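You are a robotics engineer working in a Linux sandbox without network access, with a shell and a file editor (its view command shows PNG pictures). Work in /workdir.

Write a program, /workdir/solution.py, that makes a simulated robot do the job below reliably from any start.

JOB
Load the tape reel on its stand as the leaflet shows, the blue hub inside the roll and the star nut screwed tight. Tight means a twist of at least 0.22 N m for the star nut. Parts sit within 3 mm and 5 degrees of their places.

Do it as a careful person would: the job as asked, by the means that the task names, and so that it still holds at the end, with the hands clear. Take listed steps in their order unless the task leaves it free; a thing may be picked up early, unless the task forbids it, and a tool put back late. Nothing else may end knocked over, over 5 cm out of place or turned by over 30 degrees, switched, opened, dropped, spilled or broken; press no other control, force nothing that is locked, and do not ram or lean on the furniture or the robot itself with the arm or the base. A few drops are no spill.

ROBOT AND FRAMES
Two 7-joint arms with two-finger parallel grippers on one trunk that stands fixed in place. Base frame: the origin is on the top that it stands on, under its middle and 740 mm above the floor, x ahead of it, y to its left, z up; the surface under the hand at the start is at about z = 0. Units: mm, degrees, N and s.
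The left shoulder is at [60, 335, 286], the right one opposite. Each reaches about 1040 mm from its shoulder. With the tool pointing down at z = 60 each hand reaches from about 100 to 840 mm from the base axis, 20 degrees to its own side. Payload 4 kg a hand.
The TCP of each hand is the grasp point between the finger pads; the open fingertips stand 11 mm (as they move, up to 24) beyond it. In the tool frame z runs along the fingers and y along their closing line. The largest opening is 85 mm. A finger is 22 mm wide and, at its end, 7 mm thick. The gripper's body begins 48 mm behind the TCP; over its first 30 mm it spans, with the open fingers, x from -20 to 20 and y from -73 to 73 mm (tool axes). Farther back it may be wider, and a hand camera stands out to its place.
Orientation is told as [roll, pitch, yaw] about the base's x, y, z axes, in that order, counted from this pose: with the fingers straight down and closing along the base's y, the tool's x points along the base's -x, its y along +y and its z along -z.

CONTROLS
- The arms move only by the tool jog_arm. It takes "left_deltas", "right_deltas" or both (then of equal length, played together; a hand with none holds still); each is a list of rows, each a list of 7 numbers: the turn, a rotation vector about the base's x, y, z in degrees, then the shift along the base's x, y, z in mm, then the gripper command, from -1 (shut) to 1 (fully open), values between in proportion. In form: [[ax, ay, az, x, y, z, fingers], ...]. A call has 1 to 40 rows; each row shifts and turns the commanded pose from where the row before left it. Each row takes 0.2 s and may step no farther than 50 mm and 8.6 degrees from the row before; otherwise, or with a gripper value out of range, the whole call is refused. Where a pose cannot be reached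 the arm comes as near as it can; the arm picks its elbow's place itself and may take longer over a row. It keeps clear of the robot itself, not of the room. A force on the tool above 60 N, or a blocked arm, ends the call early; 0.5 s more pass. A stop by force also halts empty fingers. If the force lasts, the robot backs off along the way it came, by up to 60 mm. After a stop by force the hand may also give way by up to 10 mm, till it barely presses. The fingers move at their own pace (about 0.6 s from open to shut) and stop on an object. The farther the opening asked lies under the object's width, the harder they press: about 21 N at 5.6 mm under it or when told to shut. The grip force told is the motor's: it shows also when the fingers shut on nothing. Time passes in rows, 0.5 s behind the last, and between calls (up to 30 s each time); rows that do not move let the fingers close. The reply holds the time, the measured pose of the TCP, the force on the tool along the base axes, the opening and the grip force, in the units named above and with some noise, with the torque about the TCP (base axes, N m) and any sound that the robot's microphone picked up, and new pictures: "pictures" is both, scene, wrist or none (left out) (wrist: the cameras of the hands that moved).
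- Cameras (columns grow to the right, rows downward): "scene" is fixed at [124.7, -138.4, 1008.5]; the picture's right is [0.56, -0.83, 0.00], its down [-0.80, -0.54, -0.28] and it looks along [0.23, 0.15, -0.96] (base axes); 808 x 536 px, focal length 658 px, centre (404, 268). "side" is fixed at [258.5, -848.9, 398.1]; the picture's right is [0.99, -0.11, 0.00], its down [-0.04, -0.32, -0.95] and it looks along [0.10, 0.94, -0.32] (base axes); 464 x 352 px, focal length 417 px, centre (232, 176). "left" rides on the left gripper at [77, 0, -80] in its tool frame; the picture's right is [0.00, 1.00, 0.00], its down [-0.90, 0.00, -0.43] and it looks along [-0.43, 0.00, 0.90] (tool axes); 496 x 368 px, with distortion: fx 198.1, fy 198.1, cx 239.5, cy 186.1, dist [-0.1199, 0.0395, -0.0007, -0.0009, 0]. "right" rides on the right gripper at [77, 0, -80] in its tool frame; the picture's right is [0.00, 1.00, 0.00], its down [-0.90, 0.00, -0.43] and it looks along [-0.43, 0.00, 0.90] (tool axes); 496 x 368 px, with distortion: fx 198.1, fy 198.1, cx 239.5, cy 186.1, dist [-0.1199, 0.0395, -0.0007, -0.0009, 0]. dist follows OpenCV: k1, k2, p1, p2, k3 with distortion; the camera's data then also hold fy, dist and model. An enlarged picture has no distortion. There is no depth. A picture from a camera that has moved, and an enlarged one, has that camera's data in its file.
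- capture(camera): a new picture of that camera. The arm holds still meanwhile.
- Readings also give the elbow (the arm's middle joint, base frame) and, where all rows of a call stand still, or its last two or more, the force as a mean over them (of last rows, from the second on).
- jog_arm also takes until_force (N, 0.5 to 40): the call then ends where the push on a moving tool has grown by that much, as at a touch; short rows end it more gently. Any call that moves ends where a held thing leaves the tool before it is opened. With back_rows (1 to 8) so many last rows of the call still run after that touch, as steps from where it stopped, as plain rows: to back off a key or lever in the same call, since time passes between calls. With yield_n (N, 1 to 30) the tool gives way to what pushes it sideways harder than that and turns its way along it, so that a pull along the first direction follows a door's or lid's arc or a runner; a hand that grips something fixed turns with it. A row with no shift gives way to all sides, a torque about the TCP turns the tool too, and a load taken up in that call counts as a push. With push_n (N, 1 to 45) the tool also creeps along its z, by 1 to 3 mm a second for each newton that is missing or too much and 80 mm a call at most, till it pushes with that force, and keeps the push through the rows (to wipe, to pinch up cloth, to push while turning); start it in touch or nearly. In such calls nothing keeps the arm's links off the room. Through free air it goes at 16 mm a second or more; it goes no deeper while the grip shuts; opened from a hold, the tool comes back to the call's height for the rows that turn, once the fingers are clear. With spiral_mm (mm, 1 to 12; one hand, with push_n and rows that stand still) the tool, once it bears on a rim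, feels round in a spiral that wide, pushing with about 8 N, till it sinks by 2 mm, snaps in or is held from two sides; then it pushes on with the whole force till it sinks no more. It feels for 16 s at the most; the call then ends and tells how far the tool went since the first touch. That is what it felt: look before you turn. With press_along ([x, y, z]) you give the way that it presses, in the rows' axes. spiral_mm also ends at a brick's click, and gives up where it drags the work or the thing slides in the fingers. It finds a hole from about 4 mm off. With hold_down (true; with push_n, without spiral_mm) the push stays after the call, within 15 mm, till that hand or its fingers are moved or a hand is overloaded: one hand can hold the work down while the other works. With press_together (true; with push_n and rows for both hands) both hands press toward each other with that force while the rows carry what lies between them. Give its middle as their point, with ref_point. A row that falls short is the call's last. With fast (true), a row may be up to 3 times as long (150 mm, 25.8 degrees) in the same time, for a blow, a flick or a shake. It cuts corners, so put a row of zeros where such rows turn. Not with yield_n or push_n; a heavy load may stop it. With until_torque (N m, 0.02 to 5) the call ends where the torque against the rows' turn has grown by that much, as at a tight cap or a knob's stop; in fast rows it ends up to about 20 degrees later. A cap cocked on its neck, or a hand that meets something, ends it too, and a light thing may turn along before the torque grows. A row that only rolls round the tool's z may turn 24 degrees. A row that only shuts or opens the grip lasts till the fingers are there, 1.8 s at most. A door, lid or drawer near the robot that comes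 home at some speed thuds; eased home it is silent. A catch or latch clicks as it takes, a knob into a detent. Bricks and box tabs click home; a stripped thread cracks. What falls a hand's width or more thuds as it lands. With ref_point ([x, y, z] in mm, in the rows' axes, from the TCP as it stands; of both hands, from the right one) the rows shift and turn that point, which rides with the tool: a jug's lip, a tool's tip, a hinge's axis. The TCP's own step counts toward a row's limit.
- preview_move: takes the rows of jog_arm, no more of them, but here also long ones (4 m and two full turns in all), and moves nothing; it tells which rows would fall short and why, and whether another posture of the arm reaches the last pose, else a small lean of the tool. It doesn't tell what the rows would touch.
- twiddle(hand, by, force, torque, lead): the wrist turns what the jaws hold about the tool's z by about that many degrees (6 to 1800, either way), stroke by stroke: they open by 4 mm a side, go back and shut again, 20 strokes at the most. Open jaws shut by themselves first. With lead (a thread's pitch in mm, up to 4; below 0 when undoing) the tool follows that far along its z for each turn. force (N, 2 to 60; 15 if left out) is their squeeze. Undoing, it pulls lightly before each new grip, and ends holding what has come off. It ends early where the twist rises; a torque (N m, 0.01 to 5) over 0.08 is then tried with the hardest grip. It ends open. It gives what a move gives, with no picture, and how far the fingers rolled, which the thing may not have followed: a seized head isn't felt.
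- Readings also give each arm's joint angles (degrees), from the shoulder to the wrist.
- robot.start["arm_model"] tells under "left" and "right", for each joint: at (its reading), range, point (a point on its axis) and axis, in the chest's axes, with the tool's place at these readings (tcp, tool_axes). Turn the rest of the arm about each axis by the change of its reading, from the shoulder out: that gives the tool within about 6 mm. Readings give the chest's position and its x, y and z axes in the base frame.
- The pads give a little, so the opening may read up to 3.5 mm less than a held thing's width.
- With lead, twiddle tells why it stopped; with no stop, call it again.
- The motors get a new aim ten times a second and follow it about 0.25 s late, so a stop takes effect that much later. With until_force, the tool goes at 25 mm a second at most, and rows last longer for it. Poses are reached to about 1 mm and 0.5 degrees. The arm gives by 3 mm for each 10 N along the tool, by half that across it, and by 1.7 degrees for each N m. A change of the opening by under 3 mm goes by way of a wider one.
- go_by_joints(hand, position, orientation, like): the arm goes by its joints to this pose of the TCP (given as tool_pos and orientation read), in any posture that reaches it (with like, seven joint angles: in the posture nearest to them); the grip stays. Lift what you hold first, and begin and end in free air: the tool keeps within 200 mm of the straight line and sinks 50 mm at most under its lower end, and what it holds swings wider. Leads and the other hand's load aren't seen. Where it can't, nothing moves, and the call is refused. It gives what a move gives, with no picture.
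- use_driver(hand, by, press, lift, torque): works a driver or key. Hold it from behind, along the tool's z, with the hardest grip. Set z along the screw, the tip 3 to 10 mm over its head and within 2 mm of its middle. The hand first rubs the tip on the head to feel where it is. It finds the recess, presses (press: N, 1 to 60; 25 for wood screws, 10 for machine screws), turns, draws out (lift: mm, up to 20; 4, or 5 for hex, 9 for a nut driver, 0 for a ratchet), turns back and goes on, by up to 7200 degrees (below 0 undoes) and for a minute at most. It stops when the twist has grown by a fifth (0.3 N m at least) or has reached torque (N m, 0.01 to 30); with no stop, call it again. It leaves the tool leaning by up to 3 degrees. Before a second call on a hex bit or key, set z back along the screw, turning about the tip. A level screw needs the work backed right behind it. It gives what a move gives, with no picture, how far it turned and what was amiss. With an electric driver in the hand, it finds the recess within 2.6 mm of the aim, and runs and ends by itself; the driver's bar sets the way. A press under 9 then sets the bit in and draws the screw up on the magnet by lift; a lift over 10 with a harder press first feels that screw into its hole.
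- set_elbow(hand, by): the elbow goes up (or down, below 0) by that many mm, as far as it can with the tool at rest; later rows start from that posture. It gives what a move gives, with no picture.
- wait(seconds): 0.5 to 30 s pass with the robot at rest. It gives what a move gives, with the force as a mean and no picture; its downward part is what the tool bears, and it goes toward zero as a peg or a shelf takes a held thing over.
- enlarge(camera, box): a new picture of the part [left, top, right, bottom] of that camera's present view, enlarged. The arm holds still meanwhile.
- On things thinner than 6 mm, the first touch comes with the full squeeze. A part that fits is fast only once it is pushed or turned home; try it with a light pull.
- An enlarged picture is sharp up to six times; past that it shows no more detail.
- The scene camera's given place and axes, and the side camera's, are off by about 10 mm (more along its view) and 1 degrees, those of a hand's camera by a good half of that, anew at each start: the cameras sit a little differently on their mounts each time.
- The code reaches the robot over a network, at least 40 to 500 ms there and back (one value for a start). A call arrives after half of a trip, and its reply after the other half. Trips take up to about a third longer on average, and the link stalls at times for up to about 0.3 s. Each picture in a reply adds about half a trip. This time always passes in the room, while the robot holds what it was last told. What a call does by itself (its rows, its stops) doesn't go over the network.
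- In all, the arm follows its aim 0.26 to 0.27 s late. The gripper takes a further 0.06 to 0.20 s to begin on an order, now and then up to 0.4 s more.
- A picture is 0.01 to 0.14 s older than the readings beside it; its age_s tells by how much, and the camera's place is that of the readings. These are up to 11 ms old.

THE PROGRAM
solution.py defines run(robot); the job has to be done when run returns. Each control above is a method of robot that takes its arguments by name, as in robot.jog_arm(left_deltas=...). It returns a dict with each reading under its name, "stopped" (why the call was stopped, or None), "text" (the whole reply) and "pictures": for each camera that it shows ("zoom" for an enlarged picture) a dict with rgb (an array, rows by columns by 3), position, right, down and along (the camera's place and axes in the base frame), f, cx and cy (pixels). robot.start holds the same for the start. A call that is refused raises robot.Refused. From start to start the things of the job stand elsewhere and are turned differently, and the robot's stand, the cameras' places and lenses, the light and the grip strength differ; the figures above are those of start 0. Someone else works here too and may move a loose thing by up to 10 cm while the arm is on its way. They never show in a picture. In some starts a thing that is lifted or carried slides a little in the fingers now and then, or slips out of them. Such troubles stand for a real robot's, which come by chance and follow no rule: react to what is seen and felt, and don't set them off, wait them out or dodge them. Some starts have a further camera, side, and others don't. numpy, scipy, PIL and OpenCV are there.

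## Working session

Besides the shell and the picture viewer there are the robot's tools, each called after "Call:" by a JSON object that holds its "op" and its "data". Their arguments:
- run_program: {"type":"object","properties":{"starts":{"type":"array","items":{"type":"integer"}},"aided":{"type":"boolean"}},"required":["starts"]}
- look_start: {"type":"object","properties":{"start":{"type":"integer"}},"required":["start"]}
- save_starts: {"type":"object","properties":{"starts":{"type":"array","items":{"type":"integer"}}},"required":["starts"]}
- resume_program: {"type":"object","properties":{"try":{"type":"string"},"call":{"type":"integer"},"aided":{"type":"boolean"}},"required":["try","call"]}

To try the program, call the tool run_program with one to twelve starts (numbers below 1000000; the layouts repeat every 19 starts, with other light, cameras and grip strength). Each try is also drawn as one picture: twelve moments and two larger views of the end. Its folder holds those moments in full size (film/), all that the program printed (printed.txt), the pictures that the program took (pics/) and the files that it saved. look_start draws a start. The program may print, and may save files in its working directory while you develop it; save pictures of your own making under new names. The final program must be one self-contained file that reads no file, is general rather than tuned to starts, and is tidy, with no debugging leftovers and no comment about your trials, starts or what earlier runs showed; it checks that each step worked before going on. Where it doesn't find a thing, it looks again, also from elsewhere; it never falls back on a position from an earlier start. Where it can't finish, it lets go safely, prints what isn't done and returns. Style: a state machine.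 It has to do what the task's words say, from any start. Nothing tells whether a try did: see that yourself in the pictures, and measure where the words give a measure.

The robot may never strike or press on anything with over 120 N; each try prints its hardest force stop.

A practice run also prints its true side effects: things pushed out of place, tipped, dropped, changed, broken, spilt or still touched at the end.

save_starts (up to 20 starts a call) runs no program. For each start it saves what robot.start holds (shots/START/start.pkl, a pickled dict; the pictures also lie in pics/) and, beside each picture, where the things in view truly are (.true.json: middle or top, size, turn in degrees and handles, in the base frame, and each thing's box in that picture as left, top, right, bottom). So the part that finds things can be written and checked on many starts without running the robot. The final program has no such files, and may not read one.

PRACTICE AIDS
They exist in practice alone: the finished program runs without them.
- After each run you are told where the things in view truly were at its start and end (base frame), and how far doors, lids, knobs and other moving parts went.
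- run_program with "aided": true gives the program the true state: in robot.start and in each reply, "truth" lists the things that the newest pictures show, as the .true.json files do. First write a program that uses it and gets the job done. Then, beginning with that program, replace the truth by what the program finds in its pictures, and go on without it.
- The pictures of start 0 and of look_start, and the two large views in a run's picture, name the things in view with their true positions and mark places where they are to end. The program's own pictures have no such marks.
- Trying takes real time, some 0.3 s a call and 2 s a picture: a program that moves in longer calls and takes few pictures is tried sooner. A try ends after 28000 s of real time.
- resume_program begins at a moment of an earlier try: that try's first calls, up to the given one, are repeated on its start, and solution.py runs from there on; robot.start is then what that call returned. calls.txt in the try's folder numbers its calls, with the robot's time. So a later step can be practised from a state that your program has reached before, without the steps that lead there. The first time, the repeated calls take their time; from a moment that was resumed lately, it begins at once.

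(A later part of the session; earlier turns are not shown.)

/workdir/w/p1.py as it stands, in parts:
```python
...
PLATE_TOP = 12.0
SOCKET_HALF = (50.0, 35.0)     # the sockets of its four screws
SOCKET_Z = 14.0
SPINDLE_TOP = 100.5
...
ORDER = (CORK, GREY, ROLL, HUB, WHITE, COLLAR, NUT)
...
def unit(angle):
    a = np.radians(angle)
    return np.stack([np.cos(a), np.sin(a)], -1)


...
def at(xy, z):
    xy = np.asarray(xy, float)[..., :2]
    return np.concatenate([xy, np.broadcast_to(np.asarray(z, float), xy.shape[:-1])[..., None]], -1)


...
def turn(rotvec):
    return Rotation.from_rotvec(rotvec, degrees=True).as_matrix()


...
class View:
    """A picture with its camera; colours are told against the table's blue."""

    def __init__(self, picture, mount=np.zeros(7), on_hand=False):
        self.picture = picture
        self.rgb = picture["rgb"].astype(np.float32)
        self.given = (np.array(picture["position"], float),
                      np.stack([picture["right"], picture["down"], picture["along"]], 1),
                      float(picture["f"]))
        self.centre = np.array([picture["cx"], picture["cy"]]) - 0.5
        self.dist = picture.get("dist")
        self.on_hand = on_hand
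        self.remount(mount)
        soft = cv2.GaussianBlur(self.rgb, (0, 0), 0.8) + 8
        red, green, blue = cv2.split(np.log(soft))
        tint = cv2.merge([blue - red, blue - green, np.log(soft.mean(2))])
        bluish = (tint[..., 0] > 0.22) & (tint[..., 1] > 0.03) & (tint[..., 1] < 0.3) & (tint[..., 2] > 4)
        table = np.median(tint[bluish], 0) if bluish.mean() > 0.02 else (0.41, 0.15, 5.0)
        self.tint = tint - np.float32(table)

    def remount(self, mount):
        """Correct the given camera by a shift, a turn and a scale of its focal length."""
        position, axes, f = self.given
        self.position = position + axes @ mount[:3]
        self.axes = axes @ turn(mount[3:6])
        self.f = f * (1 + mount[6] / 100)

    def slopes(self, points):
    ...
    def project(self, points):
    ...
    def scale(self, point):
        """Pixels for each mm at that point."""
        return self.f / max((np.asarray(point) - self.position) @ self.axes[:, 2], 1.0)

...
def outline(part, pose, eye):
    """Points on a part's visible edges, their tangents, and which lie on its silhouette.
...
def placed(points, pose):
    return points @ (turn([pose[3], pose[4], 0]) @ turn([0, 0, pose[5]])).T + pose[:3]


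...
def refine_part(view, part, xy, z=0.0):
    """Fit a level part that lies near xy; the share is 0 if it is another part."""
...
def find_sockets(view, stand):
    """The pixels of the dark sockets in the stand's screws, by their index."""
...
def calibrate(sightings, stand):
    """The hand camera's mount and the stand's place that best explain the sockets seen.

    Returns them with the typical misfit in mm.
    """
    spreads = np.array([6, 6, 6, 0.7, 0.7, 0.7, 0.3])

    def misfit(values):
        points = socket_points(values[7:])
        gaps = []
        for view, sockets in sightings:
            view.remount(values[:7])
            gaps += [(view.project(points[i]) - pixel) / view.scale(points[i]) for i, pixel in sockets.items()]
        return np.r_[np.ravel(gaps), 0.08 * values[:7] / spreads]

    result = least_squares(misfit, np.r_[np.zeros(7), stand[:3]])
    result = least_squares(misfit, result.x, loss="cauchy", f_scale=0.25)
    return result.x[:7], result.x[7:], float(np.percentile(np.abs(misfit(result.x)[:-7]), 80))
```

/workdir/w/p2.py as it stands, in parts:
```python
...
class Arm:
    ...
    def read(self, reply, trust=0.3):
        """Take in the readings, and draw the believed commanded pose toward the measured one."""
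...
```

```bash
cd /workdir; cat w/p2.py; cat w/collect.py; cat w/e.py
```

```text
# ----------------------------------------------------------------------- motion

TOOL_DOWN = np.diag([-1.0, 1.0, -1.0])
UPPER_ARM, FOREARM, WRIST_TO_TCP = 420.8, 314.4, 309.5
SHUT, OPEN = 0.0, 85.0
PARK_Z, TRAVEL_Z, LOOK_Z = 390.0, 320.0, 140.0


class Trouble(Exception):
    """A step did not work out."""


def fingertips(gap):
    """How far the fingertips stand beyond the TCP at this opening."""
    return float(np.interp(gap, (0, 18, 30, 48, 60, 72, 85), (24, 24.3, 23.7, 21.5, 19, 15.6, 11)))


def tool_axes(yaw, lean=0.0, roll=0.0):
    return Rotation.from_euler("xyz", [roll, lean, yaw], degrees=True).as_matrix() @ TOOL_DOWN


class Arm:
    """One arm with its gripper and camera.

    The wrist can't turn through the yaw that puts the camera toward the shoulder, so yaws are
    kept between the arm's heading and the heading plus 360 degrees.
    """

    def __init__(self, robot, side):
        self.robot, self.side = robot, side
        self.sign = 1 if side == "left" else -1
        self.shoulder = np.array([60.0, 333.0 * self.sign, 286.0])
        self.mount = np.zeros(7)
        self.spindle = None
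        self.opening = OPEN
        self.read(robot.start, trust=1.0)
        self.lean = 0.0

    def read(self, reply, trust=0.3):
        """Take in the readings, and draw the believed commanded pose toward the measured one."""
        def get(name):
            return np.array(reply[f"{self.side}_{name}"], float)

        self.position, self.force, self.torque = get("tool_pos"), get("contact_force"), get("ft_torque")
        roll, pitch, yaw = get("orientation")
        self.axes = tool_axes(yaw, pitch, roll)
        self.gap, self.joints = float(get("finger_gap")), get("joint angles")
        self.stopped = reply.get("stopped")
        if trust == 1.0 or self.stopped:
            self.aim, self.aim_axes = self.position.copy(), self.axes.copy()
            self.yaw = self.facing(self.position, yaw)
        else:
            self.aim = self.aim + trust * (self.position - self.aim)
            slip = Rotation.from_matrix(self.axes @ self.aim_axes.T).as_rotvec(degrees=True)
            self.aim_axes = turn(trust * slip) @ self.aim_axes
        return reply

    def heading(self, xy):
        return azimuth(np.asarray(xy)[:2] - self.shoulder[:2])

    def radius(self, xy):
        return norm(np.asarray(xy)[:2] - self.shoulder[:2])

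    def facing(self, xy, yaw):
        """The same yaw, counted within the wrist's range at that place."""
        return self.heading(xy) + (yaw - self.heading(xy)) % 360

    def posture(self, position, yaw, lean=0.0):
        """Joint angles for a pose with the elbow straight over the line from shoulder to wrist."""
        wrist = position - WRIST_TO_TCP * tool_axes(yaw, lean)[:, 2] - self.shoulder
        span = norm(wrist)

        def angle(a, b, opposite):
            return np.degrees(np.arccos(np.clip((a * a + b * b - opposite ** 2) / (2 * a * b), -1, 1)))

        upper = np.degrees(np.arctan2(norm(wrist[:2]), wrist[2])) - angle(UPPER_ARM, span, FOREARM)
        elbow = 180 - angle(UPPER_ARM, FOREARM, span)
        heading = azimuth(wrist)
        return [-self.sign * heading, upper, 0.0, elbow, 0.0, 180 - upper - elbow - lean,
                self.sign * (180 - (yaw - heading) % 360)]

    def jog(self, rows, **options):
        rows = [[float(x) for x in row] + [self.opening / 42.5 - 1] for row in rows]
        return self.robot.jog_arm(**{f"{self.side}_deltas": rows}, **options)

    def move(self, position, yaw=None, lean=None, step=30.0, feel=None, **options):
        """Go straight to a pose. With feel (N), stop at a touch and return True if there was one."""
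        position = np.asarray(position, float)
        yaws = (self.yaw, self.yaw if yaw is None else yaw)
        leans = (self.lean, self.lean if lean is None else lean)
        swing = np.hypot(yaws[1] - yaws[0], leans[1] - leans[0])
        count = int(np.ceil(max(norm(position - self.aim) / step, swing / 7, 1)))
        shares = np.arange(1, count + 1) / count
        if step >= 10 and count >= 3:
            speeds = np.r_[0.3, 0.7, np.ones(count - 2), 0.7, 0.3]
            shares = np.cumsum(speeds) / speeds.sum()
        origin = self.aim.copy()
        if feel:
            options["until_force"] = feel
        for first in range(0, len(shares), 40):
            rows = []
            for share in shares[first:first + 40]:
                self.yaw, self.lean = np.interp(share, (0, 1), yaws), np.interp(share, (0, 1), leans)
                place, axes = origin + share * (position - origin), tool_axes(self.yaw, self.lean)
                rotvec = Rotation.from_matrix(axes @ self.aim_axes.T).as_rotvec(degrees=True)
                rows.append([*(rotvec * min(1, 8.5 / max(norm(rotvec), 1e-6))), *(place - self.aim)])
                self.aim, self.aim_axes = place, turn(rows[-1][:3]) @ self.aim_axes
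            self.reply = self.read(self.jog(rows, **options))
            if self.stopped:
                if feel:
                    return True
                raise Trouble(f"the {self.side} arm was stopped: {self.stopped}")
        if norm(self.position - position) > 10:
            self.read(self.reply, trust=1.0)
            raise Trouble(f"the {self.side} arm fell short of {position.round()}")
        return False

    def shift(self, dz, **options):
        return self.move(self.aim + (0, 0, dz), **options)

    def settle(self, position, across=0.6, height=0.9, **options):
        """Go to a place and correct until the measured pose is that close to it."""
        touched = self.move(position, **options)
        for _ in range(5):
            error = position - self.position
            if touched or (norm(error[:2]) < across and abs(error[2]) < height):
                break
            touched = self.move(self.aim + 0.75 * error, **options)
        return touched

    def swing_to(self, position, yaw):
        """Go through free air by the joints, which also sets the elbow upright."""
        position = np.asarray(position, float)
        try:
            reply = self.robot.go_by_joints(hand=self.side, position=position.tolist(),
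                                            orientation=[0.0, 0.0, float((yaw + 180) % 360 - 180)],
                                            like=[float(q) for q in self.posture(position, yaw)])
        except self.robot.Refused:
            self.move(position, self.facing(position, yaw), 0.0)
            return
        self.read(reply, trust=1.0)
        self.lean = 0.0
        if self.stopped or norm(self.position - position) > 10:
            raise Trouble(f"the {self.side} arm didn't get to {position.round()}")

    def grip(self, opening):
        self.opening = opening
        self.read(self.jog([[0] * 6]), trust=0.0)

    def mean_force(self, seconds=1.0):
        reply = self.read(self.robot.wait(seconds=seconds), trust=0.0)
        return np.array(reply[f"{self.side}_mean force"], float)

    def look(self):
        self.wide = View(self.robot.capture(camera=self.side)["pictures"][self.side], self.mount, True)
        return self.wide

    def look_closely(self, point, radius):
        """An enlarged picture of what lies within radius of a point."""
        pose = self.position - 80 * self.axes[:, 2] + 77 * self.axes[:, 0]
        lens = dict(self.robot.start["pictures"][self.side], position=pose, right=self.axes @ (0, 1, 0),
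                    down=self.axes @ (-0.902, 0, -0.432), along=self.axes @ (-0.432, 0, 0.902))
        view = View(lens, self.mount)
        size = np.array(view.rgb.shape[1::-1], float)
        half = np.clip(radius * view.scale(point) / size[1], 1 / 12, 0.49) * size
        middle = np.clip(view.project(point), half + 1, size - half - 1)
        box = [int(round(x)) for x in (*(middle - half), *(middle + half))]
        return View(self.robot.enlarge(camera=self.side, box=box)["pictures"]["zoom"], self.mount, True)

import pickle
np.set_printoptions(precision=2,suppress=True,linewidth=200)
KEY={CORK:'cork',GREY:'grey',ROLL:'roll',HUB:'hub',WHITE:'white',COLLAR:'collar',NUT:'nut'}
def run(robot):
    arms=[Arm(robot,'left'),Arm(robot,'right')]
    D=dict(stand={},parts=[],truth=robot.start['truth'])
    T={t['name']:t for t in robot.start['truth']}
    st=max([s for s in (find_stand(View(robot.start['pictures'][c],on_hand=c!='scene'),np.array([450,50.]),300) for c in ('scene','left','right')) if s is not None],key=lambda s:s[3])
    def park(a):
        p=np.array([255,a.sign*max(320,a.sign*st[1]+265),PARK_Z]); a.swing_to(p,a.heading(p)+180)
    for a in arms:
        a.move(at(a.position,PARK_Z)); park(a)
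    D['scene']=robot.capture(camera='scene')['pictures']['scene']
    D['parked']={a.side:a.look().picture for a in arms}
    for a in arms:
        mid=st[2]+90*round((a.heading(st)+180-st[2])/90)
        a.move(at(st,TRAVEL_Z),mid); S=[]
        for z,dy,lean,off in [(250,0,0,0),(LOOK_Z,-90,0,0),(LOOK_Z,0,0,0),(LOOK_Z,90,0,0),(200,0,20,-30),(170,90,-15,25)]:
            a.move(at(st[:2]+off*unit(mid+dy),z),mid+dy,lean)
            v=a.look_closely(at(st,SOCKET_Z),95)
            s=find_stand(v,st,45,[st[2]-3,st[2],st[2]+3]); 
            if s is None: print('no stand'); continue
            so=find_sockets(v,s); S.append((v,so)); 
            if z==250: st=s
        a.move(at(st,200),mid,0)
        a.mount,st,mis=calibrate(S,st); print(a.side,a.mount,st,mis,[len(s) for v,s in S])
        D['stand'][a.side]=dict(views=[v.picture for v,s in S],st=st,mount=a.mount)
        for p in ORDER:
            t=[t for n,t in T.items() if KEY[p] in n][0]; c=np.array(t['centre'][:2])
            if min(arms,key=lambda b:b.radius(c)) is not a or not 255<a.radius(c)<700: continue
            try:
                for z,dy in ((LOOK_Z,0),(100,80)):
                    a.move(at(c,LOOK_Z),a.heading(c)+180+dy); a.move(at(c,z+(30 if norm(c-st[:2])<150 and z<130 else 0)))
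                    v=a.look_closely(at(c,p.height/2),p.radius*1.15+8)
                    tr=[t for t in a.reply['truth']+robot.wait(seconds=.5)['truth'] if KEY[p] in t['name']]
                    D['parts'].append(dict(name=p.name,side=a.side,pic=v.picture,truth=tr[-1] if tr else t))
                a.move(at(c,LOOK_Z))
            except Trouble as e: print(p.name,e)
            a.move(at(st,LOOK_Z+20),mid)
        print(a.joints)
        a.move(at(st,TRAVEL_Z),mid); park(a)
    pickle.dump(D,open('data.pkl','wb'))
exec(open('w/p1.py').read())
import pickle,json,time,collections
np.set_printoptions(precision=2,suppress=True,linewidth=200)
key={CORK:'cork',GREY:'grey',ROLL:'roll',HUB:'hub',WHITE:'white',COLLAR:'collar',NUT:'nut'}
t0=time.time()
for i in range(19):
    s=pickle.load(open(f'shots/{i}/start.pkl','rb'))
    T=json.load(open(f'shots/{i}/pics/000_scene.true.json'))['things']
    for cam in ('scene','left','right'):
        v=View(s['pictures'][cam],on_hand=cam!='scene'); o=''
        for p in ORDER:
            m=find_part(v,p,np.array([500,100.]),600)
            t=[t for t in T if key[p] in t['name']][0]
            if m is None: o+='     --    '
            else:
                e=norm(m[0][:2]-t['centre'][:2]); o+=' %s%4.0f/%.2f'%('!' if e>45 else ' ',e,m[1])
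        st=find_stand(v,np.array([450,50.]),400)
        print('%2d %-5s'%(i,cam),o,st)
print(time.time()-t0)
```

```bash
cd /workdir; cat > w/f.py <<'EOF'
exec(open('w/p1.py').read())
import pickle
np.set_printoptions(precision=2,suppress=True,linewidth=200)
for k in (0,2,8,18):
    D=pickle.load(open(f'runs/012_start{k}/data.pkl','rb'))
    for side,d in D['stand'].items():
        print(k,side,d['st'],d['mount'])
        for p in d['views']:
            print('   ',{a:(np.round(b,3) if not isinstance(b,str) and b is not None else b) for a,b in p.items() if a!='rgb'},p['rgb'].shape)
    break
ims=[p['rgb'] for p in D['stand']['left']['views']]
from PIL import Image
h=max(i.shape[0] for i in ims); w=max(i.shape[1] for i in ims)
M=np.zeros((2*h,3*w,3),np.uint8)
for i,im in enumerate(ims): M[i//3*h:i//3*h+im.shape[0],i%3*w:i%3*w+im.shape[1]]=im
Image.fromarray(M).save('w/t.png'); print(M.shape)
EOF
python w/f.py
```

```text
0 left [ 332.17 -109.26   89.92] [-3.66 -1.09 -2.14 -0.99  0.48  0.18 -0.57]
    {'position': array([ 322.6, -175.6,  329. ]), 'right': array([-1., -0.,  0.]), 'down': array([-0.  ,  0.9 ,  0.43]), 'along': array([-0.  ,  0.43, -0.9 ]), 'f': np.float64(585.1), 'cx': np.float64(245.9), 'cy': np.float64(317.1), 'age_s': np.float64(0.028)} (369, 496, 3)
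    {'position': array([ 252.5, -113.9,  220.6]), 'right': array([0., 1., 0.]), 'down': array([ 0.9 , -0.  ,  0.43]), 'along': array([ 0.43,  0.  , -0.9 ]), 'f': np.float64(398.2), 'cx': np.float64(249.6), 'cy': np.float64(224.1), 'age_s': np.float64(0.037)} (369, 496, 3)
    {'position': array([ 329. , -192.1,  221.4]), 'right': array([-1.,  0., -0.]), 'down': array([0.  , 0.9 , 0.43]), 'along': array([ 0.  ,  0.43, -0.9 ]), 'f': np.float64(398.3), 'cx': np.float64(249.6), 'cy': np.float64(222.9), 'age_s': np.float64(0.023)} (369, 496, 3)
    {'position': array([ 407.3, -115.4,  221.4]), 'right': array([-0., -1., -0.]), 'down': array([-0.9 ,  0.  ,  0.43]), 'along': array([-0.43,  0.  , -0.9 ]), 'f': np.float64(400.0), 'cx': np.float64(250.8), 'cy': np.float64(225.3), 'age_s': np.float64(0.028)} (369, 496, 3)
    {'position': array([ 330.1, -188.5,  303.4]), 'right': array([-1.  , -0.  , -0.01]), 'down': array([-0.  ,  1.  ,  0.09]), 'along': array([ 0.  ,  0.09, -1.  ]), 'f': np.float64(544.3), 'cx': np.float64(245.9), 'cy': np.float64(93.8), 'age_s': np.float64(0.037)} (369, 496, 3)
    {'position': array([ 400.1, -113.5,  227.9]), 'right': array([ 0.  , -1.  ,  0.01]), 'down': array([-0.76,  0.  ,  0.65]), 'along': array([-0.65, -0.01, -0.76]), 'f': np.float64(365.6), 'cx': np.float64(249.1), 'cy': np.float64(348.0), 'age_s': np.float64(0.028)} (369, 496, 3)
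0 right [ 332.13 -109.61   89.89] [ 0.41 -2.75  3.74  0.19  0.25  0.01 -0.11]
    {'position': array([ 409.5, -108.3,  330.8]), 'right': array([-0.01, -1.  ,  0.  ]), 'down': array([-0.9 ,  0.01,  0.43]), 'along': array([-0.43,  0.  , -0.9 ]), 'f': np.float64(589.6), 'cx': np.float64(247.5), 'cy': np.float64(313.2), 'age_s': np.float64(0.019)} (369, 496, 3)
    {'position': array([ 326.7, -181.4,  220. ]), 'right': array([-1.,  0., -0.]), 'down': array([0.  , 0.91, 0.42]), 'along': array([ 0.  ,  0.42, -0.91]), 'f': np.float64(396.3), 'cx': np.float64(253.0), 'cy': np.float64(223.8), 'age_s': np.float64(0.018)} (369, 496, 3)
    {'position': array([ 405.8, -105.4,  220.3]), 'right': array([-0., -1.,  0.]), 'down': array([-0.9 ,  0.  ,  0.43]), 'along': array([-0.43, -0.  , -0.9 ]), 'f': np.float64(396.3), 'cx': np.float64(248.5), 'cy': np.float64(223.8), 'age_s': np.float64(0.017)} (369, 496, 3)
    {'position': array([328.7, -29.1, 218.5]), 'right': array([ 1., -0.,  0.]), 'down': array([-0.  , -0.9 ,  0.43]), 'along': array([-0.  , -0.43, -0.9 ]), 'f': np.float64(394.4), 'cx': np.float64(247.3), 'cy': np.float64(224.8), 'age_s': np.float64(0.036)} (369, 496, 3)
    {'position': array([ 403.7, -106.2,  301.8]), 'right': array([ 0., -1., -0.]), 'down': array([-1.  , -0.  ,  0.09]), 'along': array([-0.09,  0.  , -1.  ]), 'f': np.float64(540.8), 'cx': np.float64(247.5), 'cy': np.float64(94.4), 'age_s': np.float64(0.021)} (369, 496, 3)
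    {'position': array([329.1, -36. , 227.7]), 'right': array([ 1., -0.,  0.]), 'down': array([-0.  , -0.76,  0.65]), 'along': array([ 0.  , -0.65, -0.76]), 'f': np.float64(365.4), 'cx': np.float64(249.2), 'cy': np.float64(350.0), 'age_s': np.float64(0.023)} (369, 496, 3)
(738, 1488, 3)
```

View /workdir/w/t.png

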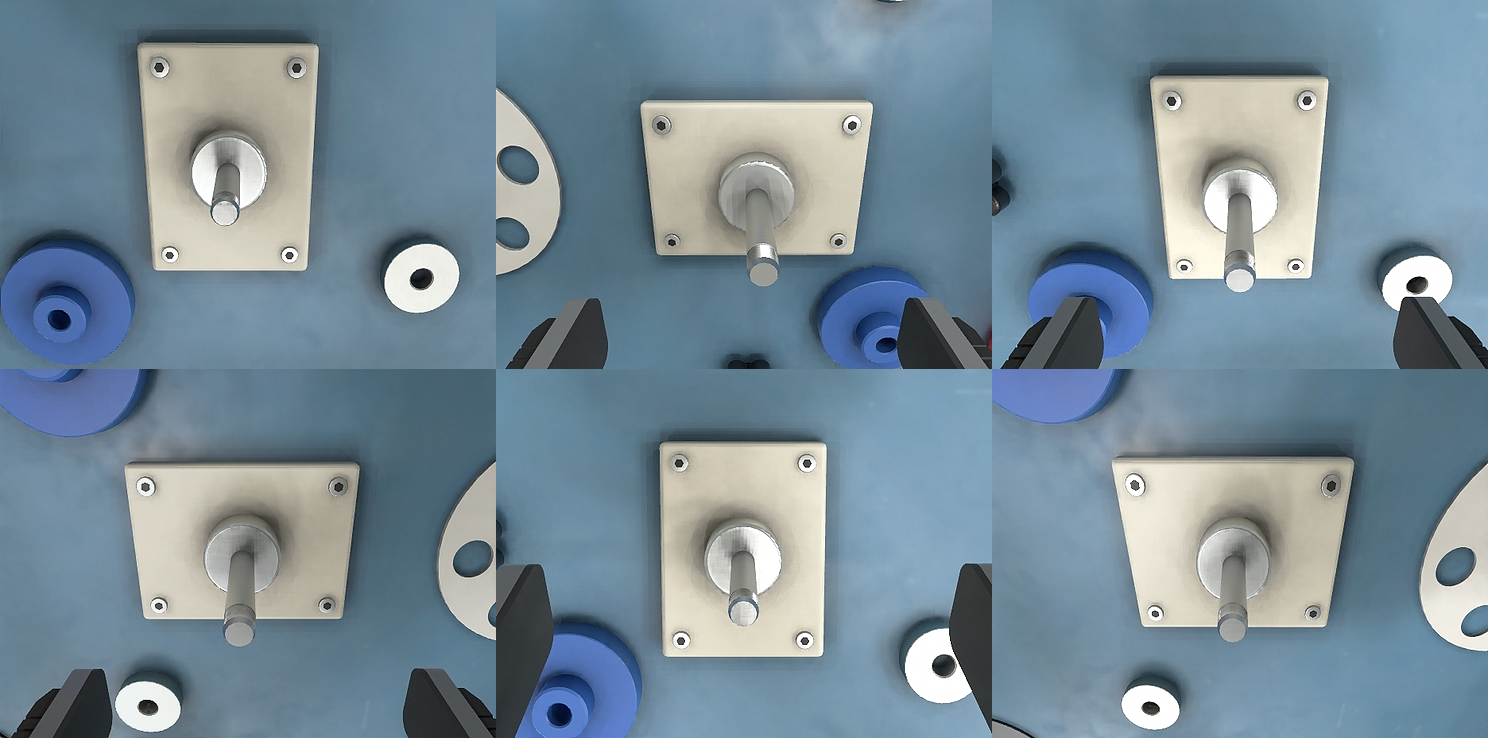

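```bash
cd /workdir; cat > w/f.py <<'EOF'
exec(open('w/p1.py').read())
import pickle
np.set_printoptions(precision=2,suppress=True,linewidth=200)
sets=[]
for k in (0,2,8,18):
    D=pickle.load(open(f'runs/012_start{k}/data.pkl','rb'))
    for side,d in D['stand'].items():
        S=[]
        for p in d['views']:
            v=View(p,d['mount'],True)
            S.append((v,find_sockets(v,d['st'])))
        sets.append((k,side,S,d['st'],d['mount']))
def pts(st,g):
    signs=np.array([(1, 1), (1, -1), (-1, -1), (-1, 1)])*g[:2]
    return at(st[:2] + signs[:, :1] * unit(st[2]) + signs[:, 1:] * unit(st[2] + 90), g[2])
def res(x,fw):
    g=x[:3]; out=[]
    for j,(k,side,S,st,m) in enumerate(sets):
        y=x[3+10*j:13+10*j]; P=pts(y[7:],g)
        for v,so in S:
            v.remount(y[:7])
            for i,px in so.items(): out+=list((v.project(P[i])-px)/v.scale(P[i]))
    pri=np.concatenate([0.08*x[3+10*j:10+10*j]/np.array([6,6,6,.7,.7,.7,fw]) for j in range(len(sets))])
    return np.r_[out,pri]
for fw in (0.001,1.0):
    x0=np.r_[50,35,14,np.concatenate([np.r_[m[:6],0,st[:3]] for k,side,S,st,m in sets])]
    r=least_squares(res,x0,args=(fw,))
    print('geom',r.x[:3]); e=res(r.x,fw)[:-7*len(sets)].reshape(len(sets),6,4,2)
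    for j,s in enumerate(sets): print(s[0],s[1],r.x[3+10*j:13+10*j],'rms',e[j].std().round(3))
print(e[0].reshape(6,8)); print(e[3].reshape(6,8))
EOF
python w/f.py
```

```text
geom [49.05 34.02 14.62]
0 left [  -2.83    0.72    1.11   -0.49    0.3     0.09    0.    332.09 -109.32   89.97] rms 0.077
0 right [   0.33   -3.21    7.46    0.09    0.27   -0.01    0.    332.04 -109.56   89.93] rms 0.096
2 left [ -1.39  -3.53  -1.42   0.1    0.08  -0.33  -0.   460.28 -17.22  -0.05] rms 0.1
2 right [ -0.54   3.48   4.78   0.03   0.14  -0.77   0.   460.26 -17.4    0.01] rms 0.101
8 left [  4.01  -5.24   8.36  -0.38   0.02   0.11   0.   332.34  90.42  90.01] rms 0.083
8 right [  2.62  -5.48  -3.31   0.19  -0.21  -0.7    0.   332.25  90.51  89.92] rms 0.099
18 left [ -0.64  -8.15   2.59   0.15   0.26  -0.38   0.   539.46  17.15   0.02] rms 0.101
18 right [  2.65   3.12   2.43   0.     0.22   0.2    0.   539.65  17.32  -0.04] rms 0.074
geom [49.05 34.02 14.65]
0 left [  -2.8     0.8     0.28   -0.48    0.29    0.09    0.36  332.1  -109.31   89.97] rms 0.068
0 right [   0.34   -3.19    7.45    0.1     0.27   -0.01    0.    332.04 -109.56   89.93] rms 0.096
2 left [ -1.39  -3.53  -1.29   0.1    0.08  -0.33  -0.06 460.28 -17.22  -0.05] rms 0.1
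2 right [ -0.54   3.53   4.33   0.04   0.14  -0.76   0.2  460.25 -17.39   0.  ] rms 0.099
8 left [  4.01  -5.2    8.16  -0.38   0.01   0.11   0.09 332.34  90.42  90.01] rms 0.082
8 right [  2.62  -5.46  -3.35   0.19  -0.21  -0.7    0.01 332.25  90.5   89.92] rms 0.1
18 left [ -0.64  -8.12   2.53   0.16   0.26  -0.38   0.02 539.46  17.15   0.02] rms 0.101
18 right [  2.66   3.15   2.31   0.01   0.22   0.2    0.05 539.65  17.32  -0.04] rms 0.073
[[ 0.05  0.01 -0.06  0.04 -0.11  0.04  0.05  0.03]
 [ 0.06  0.    0.03 -0.03 -0.08  0.02 -0.01  0.06]
 [-0.01  0.03 -0.01 -0.09 -0.   -0.05  0.03  0.02]
 [-0.09 -0.1  -0.09 -0.09 -0.06 -0.13 -0.05 -0.07]
 [ 0.05 -0.03  0.03 -0.03  0.03  0.02  0.04 -0.06]
 [-0.04  0.09 -0.04  0.1   0.18  0.09  0.13  0.11]]
[[-0.07  0.06 -0.05  0.02 -0.02 -0.02 -0.06 -0.03]
 [-0.14  0.04 -0.15  0.08 -0.02  0.05 -0.02 -0.04]
 [ 0.08  0.05  0.09  0.22  0.07 -0.16  0.14 -0.25]
 [-0.11  0.03 -0.14  0.06 -0.08  0.02 -0.08  0.07]
 [ 0.07  0.06  0.12  0.16  0.02  0.03  0.02  0.03]
 [ 0.04 -0.14  0.09 -0.15  0.15 -0.19  0.07 -0.  ]]
```

```bash
cd /workdir; sed -i 's/SOCKET_HALF = (50.0, 35.0) /SOCKET_HALF = (49.0, 34.0) /; s/SOCKET_Z = 14.0/SOCKET_Z = 14.6/' w/p1.py
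python - <<'EOF'
import re
s=open('/workdir/w/p1.py').read()
s=s.replace("mount=np.zeros(7)","mount=np.zeros(6)").replace('"""Correct the given camera by a shift, a turn and a scale of its focal length."""','"""Correct the given camera by a shift and a turn in its own axes."""')
s=s.replace("""        position, axes, f = self.given
""","""        position, axes = self.given
""").replace("        self.f = f * (1 + mount[6] / 100)\n","")
s=s.replace("""picture["along"]], 1),
                      float(picture["f"]))""","""picture["along"]], 1))
        self.f = float(picture["f"])""")
s=s.replace("[6, 6, 6, 0.7, 0.7, 0.7, 0.3]","[6, 6, 6, 0.7, 0.7, 0.7]").replace("values[7:]","values[6:]").replace("values[:7]","values[:6]").replace("np.zeros(7)","np.zeros(6)").replace("x[:7]","x[:6]").replace("x[7:]","x[6:]").replace("[:-7]","[:-6]")
open('/workdir/w/p1.py','w').write(s)
s=open('/workdir/w/p2.py').read().replace("np.zeros(7)","np.zeros(6)")
open('/workdir/w/p2.py','w').write(s)
EOF
cat > w/g.py <<'EOF'
exec(open('w/p1.py').read())
import pickle,json
from PIL import Image
np.set_printoptions(precision=2,suppress=True,linewidth=200)
for i in range(19):
    T=json.load(open(f'shots/{i}/pics/000_scene.true.json'))['things']
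    print(i,[(t['name'][:4],t['centre'][2]) for t in T])
PN={p.name:p for p in ORDER}
out=[];M={}
for k in (0,2,8,18):
    D=pickle.load(open(f'runs/012_start{k}/data.pkl','rb'))
    for side,d in D['stand'].items():
        S=[]
        for p in d['views']:
            v=View(p,d['mount'],True); S.append((v,find_sockets(v,d['st'])))
        m,st,mis=calibrate(S,d['st']); M[k,side]=m,st
        print(k,side,m,st,round(mis,2))
        for sub in ((0,1,2,3),(0,1,3),(1,2,3)):
            m2,st2,mis=calibrate([S[i] for i in sub],d['st']); 
            # error of a point near the fingertips
            P=np.array([0,15,130.]); print('     ',sub,(m2[:3]+turn(m2[3:])@P)-(m[:3]+turn(m[3:])@P),st2-st)
    for q in D['parts']:
        out.append(dict(q,k=k,mount=M[k,q['side']][0]))
pickle.dump((out,M),open('w/parts.pkl','wb'))
print(out[0]['truth'])
EOF
python w/g.py
```

```text
0 [('cork', 5.0), ('grey', 8.0), ('fres', 10.0), ('blue', 17.0), ('whit', 8.0), ('thru', 6.0), ('star', 11.0), ('leaf', 133.0)]
1 [('cork', 5.0), ('grey', 8.0), ('fres', 10.0), ('blue', 17.0), ('whit', 8.0), ('thru', 6.0), ('star', 11.0), ('leaf', 133.0)]
2 [('cork', 5.0), ('grey', 8.0), ('fres', 10.0), ('blue', 17.0), ('whit', 8.0), ('thru', 6.0), ('star', 11.0), ('leaf', 133.0)]
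3 [('cork', 5.0), ('grey', 8.0), ('fres', 10.0), ('blue', 17.0), ('whit', 8.0), ('thru', 6.0), ('star', 11.0), ('leaf', 133.0)]
4 [('cork', 5.0), ('grey', 8.0), ('fres', 10.0), ('blue', 17.0), ('whit', 8.0), ('thru', 6.0), ('star', 11.0), ('leaf', 133.0)]
5 [('cork', 5.0), ('grey', 8.0), ('fres', 10.0), ('blue', 17.0), ('whit', 8.0), ('thru', 6.0), ('star', 11.0), ('leaf', 133.0)]
6 [('cork', 5.0), ('grey', 8.0), ('fres', 10.0), ('blue', 17.0), ('whit', 8.0), ('thru', 6.0), ('star', 11.0), ('leaf', 133.0)]
7 [('cork', 5.0), ('grey', 8.0), ('fres', 10.0), ('blue', 17.0), ('whit', 8.0), ('thru', 6.0), ('star', 11.0), ('leaf', 133.0)]
8 [('cork', 5.0), ('grey', 8.0), ('fres', 10.0), ('blue', 17.0), ('whit', 8.0), ('thru', 6.0), ('star', 11.0), ('leaf', 133.0)]
9 [('cork', 5.0), ('grey', 8.0), ('fres', 10.0), ('blue', 17.0), ('whit', 8.0), ('thru', 6.0), ('star', 11.0), ('leaf', 133.0)]
10 [('cork', 5.0), ('grey', 8.0), ('fres', 10.0), ('blue', 17.0), ('whit', 8.0), ('thru', 6.0), ('star', 11.0), ('leaf', 133.0)]
11 [('cork', 5.0), ('grey', 8.0), ('fres', 10.0), ('blue', 17.0), ('whit', 8.0), ('thru', 6.0), ('star', 11.0), ('leaf', 133.0)]
12 [('cork', 5.0), ('grey', 8.0), ('fres', 10.0), ('blue', 17.0), ('whit', 8.0), ('thru', 6.0), ('star', 11.0), ('leaf', 133.0)]
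13 [('cork', 5.0), ('grey', 8.0), ('fres', 10.0), ('blue', 17.0), ('whit', 8.0), ('thru', 6.0), ('star', 11.0), ('leaf', 133.0)]
14 [('cork', 5.0), ('grey', 8.0), ('fres', 10.0), ('blue', 17.0), ('whit', 8.0), ('thru', 6.0), ('star', 11.0), ('leaf', 133.0)]
15 [('cork', 5.0), ('grey', 8.0), ('fres', 10.0), ('blue', 17.0), ('whit', 8.0), ('thru', 6.0), ('star', 11.0), ('leaf', 133.0)]
16 [('cork', 5.0), ('grey', 8.0), ('fres', 10.0), ('blue', 17.0), ('whit', 8.0), ('thru', 6.0), ('star', 11.0), ('leaf', 133.0)]
17 [('cork', 5.0), ('grey', 8.0), ('fres', 10.0), ('blue', 17.0), ('whit', 8.0), ('thru', 6.0), ('star', 11.0), ('leaf', 133.0)]
18 [('cork', 5.0), ('grey', 8.0), ('fres', 10.0), ('blue', 17.0), ('whit', 8.0), ('thru', 6.0), ('star', 11.0), ('leaf', 133.0)]
0 left [-2.87  0.68  1.29 -0.49  0.31  0.08] [ 332.07 -109.33   89.98] 0.09
      (0, 1, 2, 3) [-0.09 -0.05 -0.03] [-0.02 -0.01  0.17]
      (0, 1, 3) [-0.07 -0.06 -0.06] [-0.02 -0.02 -0.07]
      (1, 2, 3) [ 0.03  0.14 -0.06] [-0.   -0.01  0.01]
0 right [ 0.25 -3.21  7.61  0.1   0.29 -0.01] [ 332.04 -109.59   89.94] 0.12
      (0, 1, 2, 3) [0.16 0.   0.22] [-0.1   0.02 -0.51]
      (0, 1, 3) [ 0.04 -0.08  0.16] [-0.11 -0.01 -0.23]
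      (1, 2, 3) [-0.28  0.07  0.23] [-0.08  0.03 -0.27]
2 left [-1.44 -3.58 -1.25  0.1   0.09 -0.31] [460.31 -17.22  -0.07] 0.14
      (0, 1, 2, 3) [0.12 0.04 0.19] [-0.11  0.01 -0.01]
      (0, 1, 3) [ 0.18 -0.06  0.16] [-0.15 -0.01 -0.19]
      (1, 2, 3) [ 0.02 -0.02  0.12] [-0.12 -0.01 -0.29]
2 right [-0.5   3.49  4.95  0.04  0.14 -0.77] [460.27 -17.4    0.01] 0.15
      (0, 1, 2, 3) [0.04 0.05 0.19] [ 0.01  0.11 -0.48]
      (0, 1, 3) [-0.06  0.06  0.08] [ 0.01  0.09 -0.67]
      (1, 2, 3) [-0.07  0.47  0.21] [-0.01  0.14 -0.64]
8 left [ 4.01 -5.28  8.53 -0.39  0.02  0.11] [332.35  90.41  90.01] 0.1
      (0, 1, 2, 3) [0.05 0.04 0.07] [-0.01  0.03 -0.29]
      (0, 1, 3) [-0.19 -0.1   0.04] [-0.01 -0.04  0.18]
      (1, 2, 3) [-0.29  0.11  0.05] [-0.04  0.03 -0.64]
8 right [ 2.6  -5.57 -3.1   0.18 -0.2  -0.7 ] [332.26  90.51  89.93] 0.09
      (0, 1, 2, 3) [ 0.    0.01 -0.21] [ 0.04  0.05 -0.31]
      (0, 1, 3) [ 0.05 -0.09 -0.14] [ 0.04  0.02 -0.45]
      (1, 2, 3) [ 0.01 -0.26 -0.23] [ 0.03  0.05 -0.23]
18 left [-0.81 -8.18  2.8   0.15  0.3  -0.38] [539.45  17.12   0.03] 0.1
      (0, 1, 2, 3) [0.09 0.03 0.1 ] [-0.02  0.03 -0.13]
      (0, 1, 3) [-0.06  0.    0.09] [-0.04 -0.14 -0.52]
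      (1, 2, 3) [ 0.38 -0.02  0.11] [-0.02  0.04 -0.08]
18 right [2.65 3.12 2.6  0.01 0.22 0.2 ] [539.67  17.32  -0.04] 0.09
      (0, 1, 2, 3) [-0.07  0.04 -0.02] [0.03 0.01 0.29]
      (0, 1, 3) [-0.2   0.05  0.  ] [ 0.02 -0.04  0.19]
      (1, 2, 3) [ 0.21  0.14 -0.02] [ 0.02 -0.    0.2 ]
{'name': 'cork brake ring', 'centre': [434.0, 265.0, 5.0], 'size': [48.0, 48.0, 10.0], 'yaw': 2.0, 'tilt': 0, 'foot_top_z': [0.0, 10.0]}
```

```bash
cd /workdir; cat > w/h.py <<'EOF'
exec(open('w/p1.py').read())
import pickle,json,sys,time
from PIL import Image
np.set_printoptions(precision=2,suppress=True,linewidth=200)
PN={p.name:p for p in ORDER}
out,M=pickle.load(open('w/parts.pkl','rb'))
tiles={}
for q in out:
    p=PN[q['name']]; v=View(q['pic'],q['mount'],True); c=np.array(q['truth']['centre'][:2])
    t0=time.time()
    pose,share=refine_part(v,p,c+(2,-2))
    print(q['k'],q['side'],p.name,pose[:2]-c,round(pose[5]%60,1),q['truth']['yaw']%60,round(share,2),round(time.time()-t0,2))
    im=cv2.resize(q['pic']['rgb'],None,fx=2,fy=2,interpolation=cv2.INTER_CUBIC)
    L,_,_=outline(p,pose,v.position)
    for x in v.project(placed(L,pose)): cv2.circle(im,tuple(int(round(a*16)) for a in (x+.5)*2-.5),16,(255,255,0),-1,cv2.LINE_AA,4)
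    tiles.setdefault(p.name,[]).append(im[:736,128:864])
pickle.dump(tiles,open('w/tiles.pkl','wb'))
def mont(names,fn):
    rows=[np.hstack(tiles[n][:3]) for n in names]
    Image.fromarray(np.vstack(rows)).resize((1656,552*len(rows))).save(fn)
N=[p.name for p in ORDER]
mont(N[:2],'w/m0.png');mont(N[2:4],'w/m1.png');mont(N[4:],'w/m2.png')
EOF
python w/h.py
```

```text
0 left cork ring [0.25 0.97] 0.0 2.0 0.96 0.03
0 left cork ring [-0.43  0.89] 0.0 2.0 0.98 0.04
0 left tape roll [0.18 0.78] 0.0 43.0 0.97 0.03
0 left tape roll [0.11 1.  ] 0.0 43.0 0.99 0.03
0 right blue hub [-0.26  0.09] 0.0 29.0 0.76 0.03
0 right blue hub [-0.43  0.1 ] 0.0 29.0 0.78 0.04
0 right white flange [0.04 0.58] 40.1 40.0 0.67 0.05
0 right white flange [-0.02  0.78] 40.1 40.0 0.57 0.06
0 right thrust collar [0.15 0.87] 0.0 40.0 0.6 0.03
0 right thrust collar [0.03 1.02] 0.0 40.0 0.65 0.03
0 right star nut [0.73 0.42] 31.2 31.0 1.0 0.03
0 right star nut [0.22 0.91] 31.3 31.0 0.92 0.05
2 left tape roll [0.43 1.2 ] 0.0 37.0 0.99 0.03
2 left tape roll [0.39 1.05] 0.0 37.0 0.99 0.03
2 left blue hub [0.05 0.47] 0.0 57.0 0.78 0.03
2 left blue hub [0.07 0.55] 0.0 57.0 0.76 0.03
2 left star nut [0.53 0.34] 48.7 49.0 1.0 0.03
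2 left star nut [0.24 0.9 ] 48.7 49.0 0.95 0.04
2 right cork ring [0.15 0.56] 0.0 14.0 0.8 0.03
2 right cork ring [0.22 0.77] 0.0 14.0 0.85 0.03
2 right grey flange [0.04 0.54] 0.0 41.0 0.7 0.03
2 right grey flange [-0.07  0.4 ] 0.0 41.0 0.79 0.03
2 right thrust collar [0.4  0.54] 0.0 9.0 0.97 0.02
2 right thrust collar [0.91 0.7 ] 0.0 9.0 0.62 0.03
8 left cork ring [0.5  0.84] 0.0 27.0 0.93 0.03
8 left cork ring [0.39 1.08] 0.0 27.0 0.97 0.03
8 left grey flange [0.02 0.4 ] 0.0 47.0 0.64 0.03
8 left grey flange [0.39 0.49] 0.0 47.0 0.83 0.03
8 left blue hub [0.4  0.42] 0.0 50.0 0.92 0.03
8 left blue hub [0.6  0.32] 0.0 50.0 0.7 0.03
8 left thrust collar [0.21 0.83] 0.0 27.0 0.87 0.03
8 left thrust collar [0.24 0.52] 0.0 27.0 0.67 0.02
8 left star nut [0.49 0.1 ] 18.0 18.0 0.96 0.03
8 left star nut [0.26 0.37] 18.3 18.0 0.99 0.03
8 right white flange [0.73 0.06] 40.2 40.0 0.69 0.04
8 right white flange [0.59 0.55] 40.2 40.0 0.66 0.04
18 left cork ring [-0.15 -0.61] 0.0 15.0 0.85 0.03
18 left cork ring [-0.23 -0.64] 0.0 15.0 0.93 0.03
18 left white flange [-0.88 -1.1 ] 21.9 22.0 0.66 0.04
18 left white flange [-0.43 -1.03] 21.8 22.0 0.67 0.06
18 left star nut [-0.16 -0.9 ] 35.3 35.0 0.94 0.06
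18 left star nut [ 0.02 -0.46] 35.2 35.0 0.86 0.04
18 right tape roll [-0.04 -0.2 ] 0.0 58.0 1.0 0.02
18 right tape roll [-0.28 -0.18] 0.0 58.0 1.0 0.02
18 right thrust collar [-0.22 -0.86] 0.0 55.0 0.6 0.03
18 right thrust collar [-0.63 -0.78] 0.0 55.0 0.77 0.03
```

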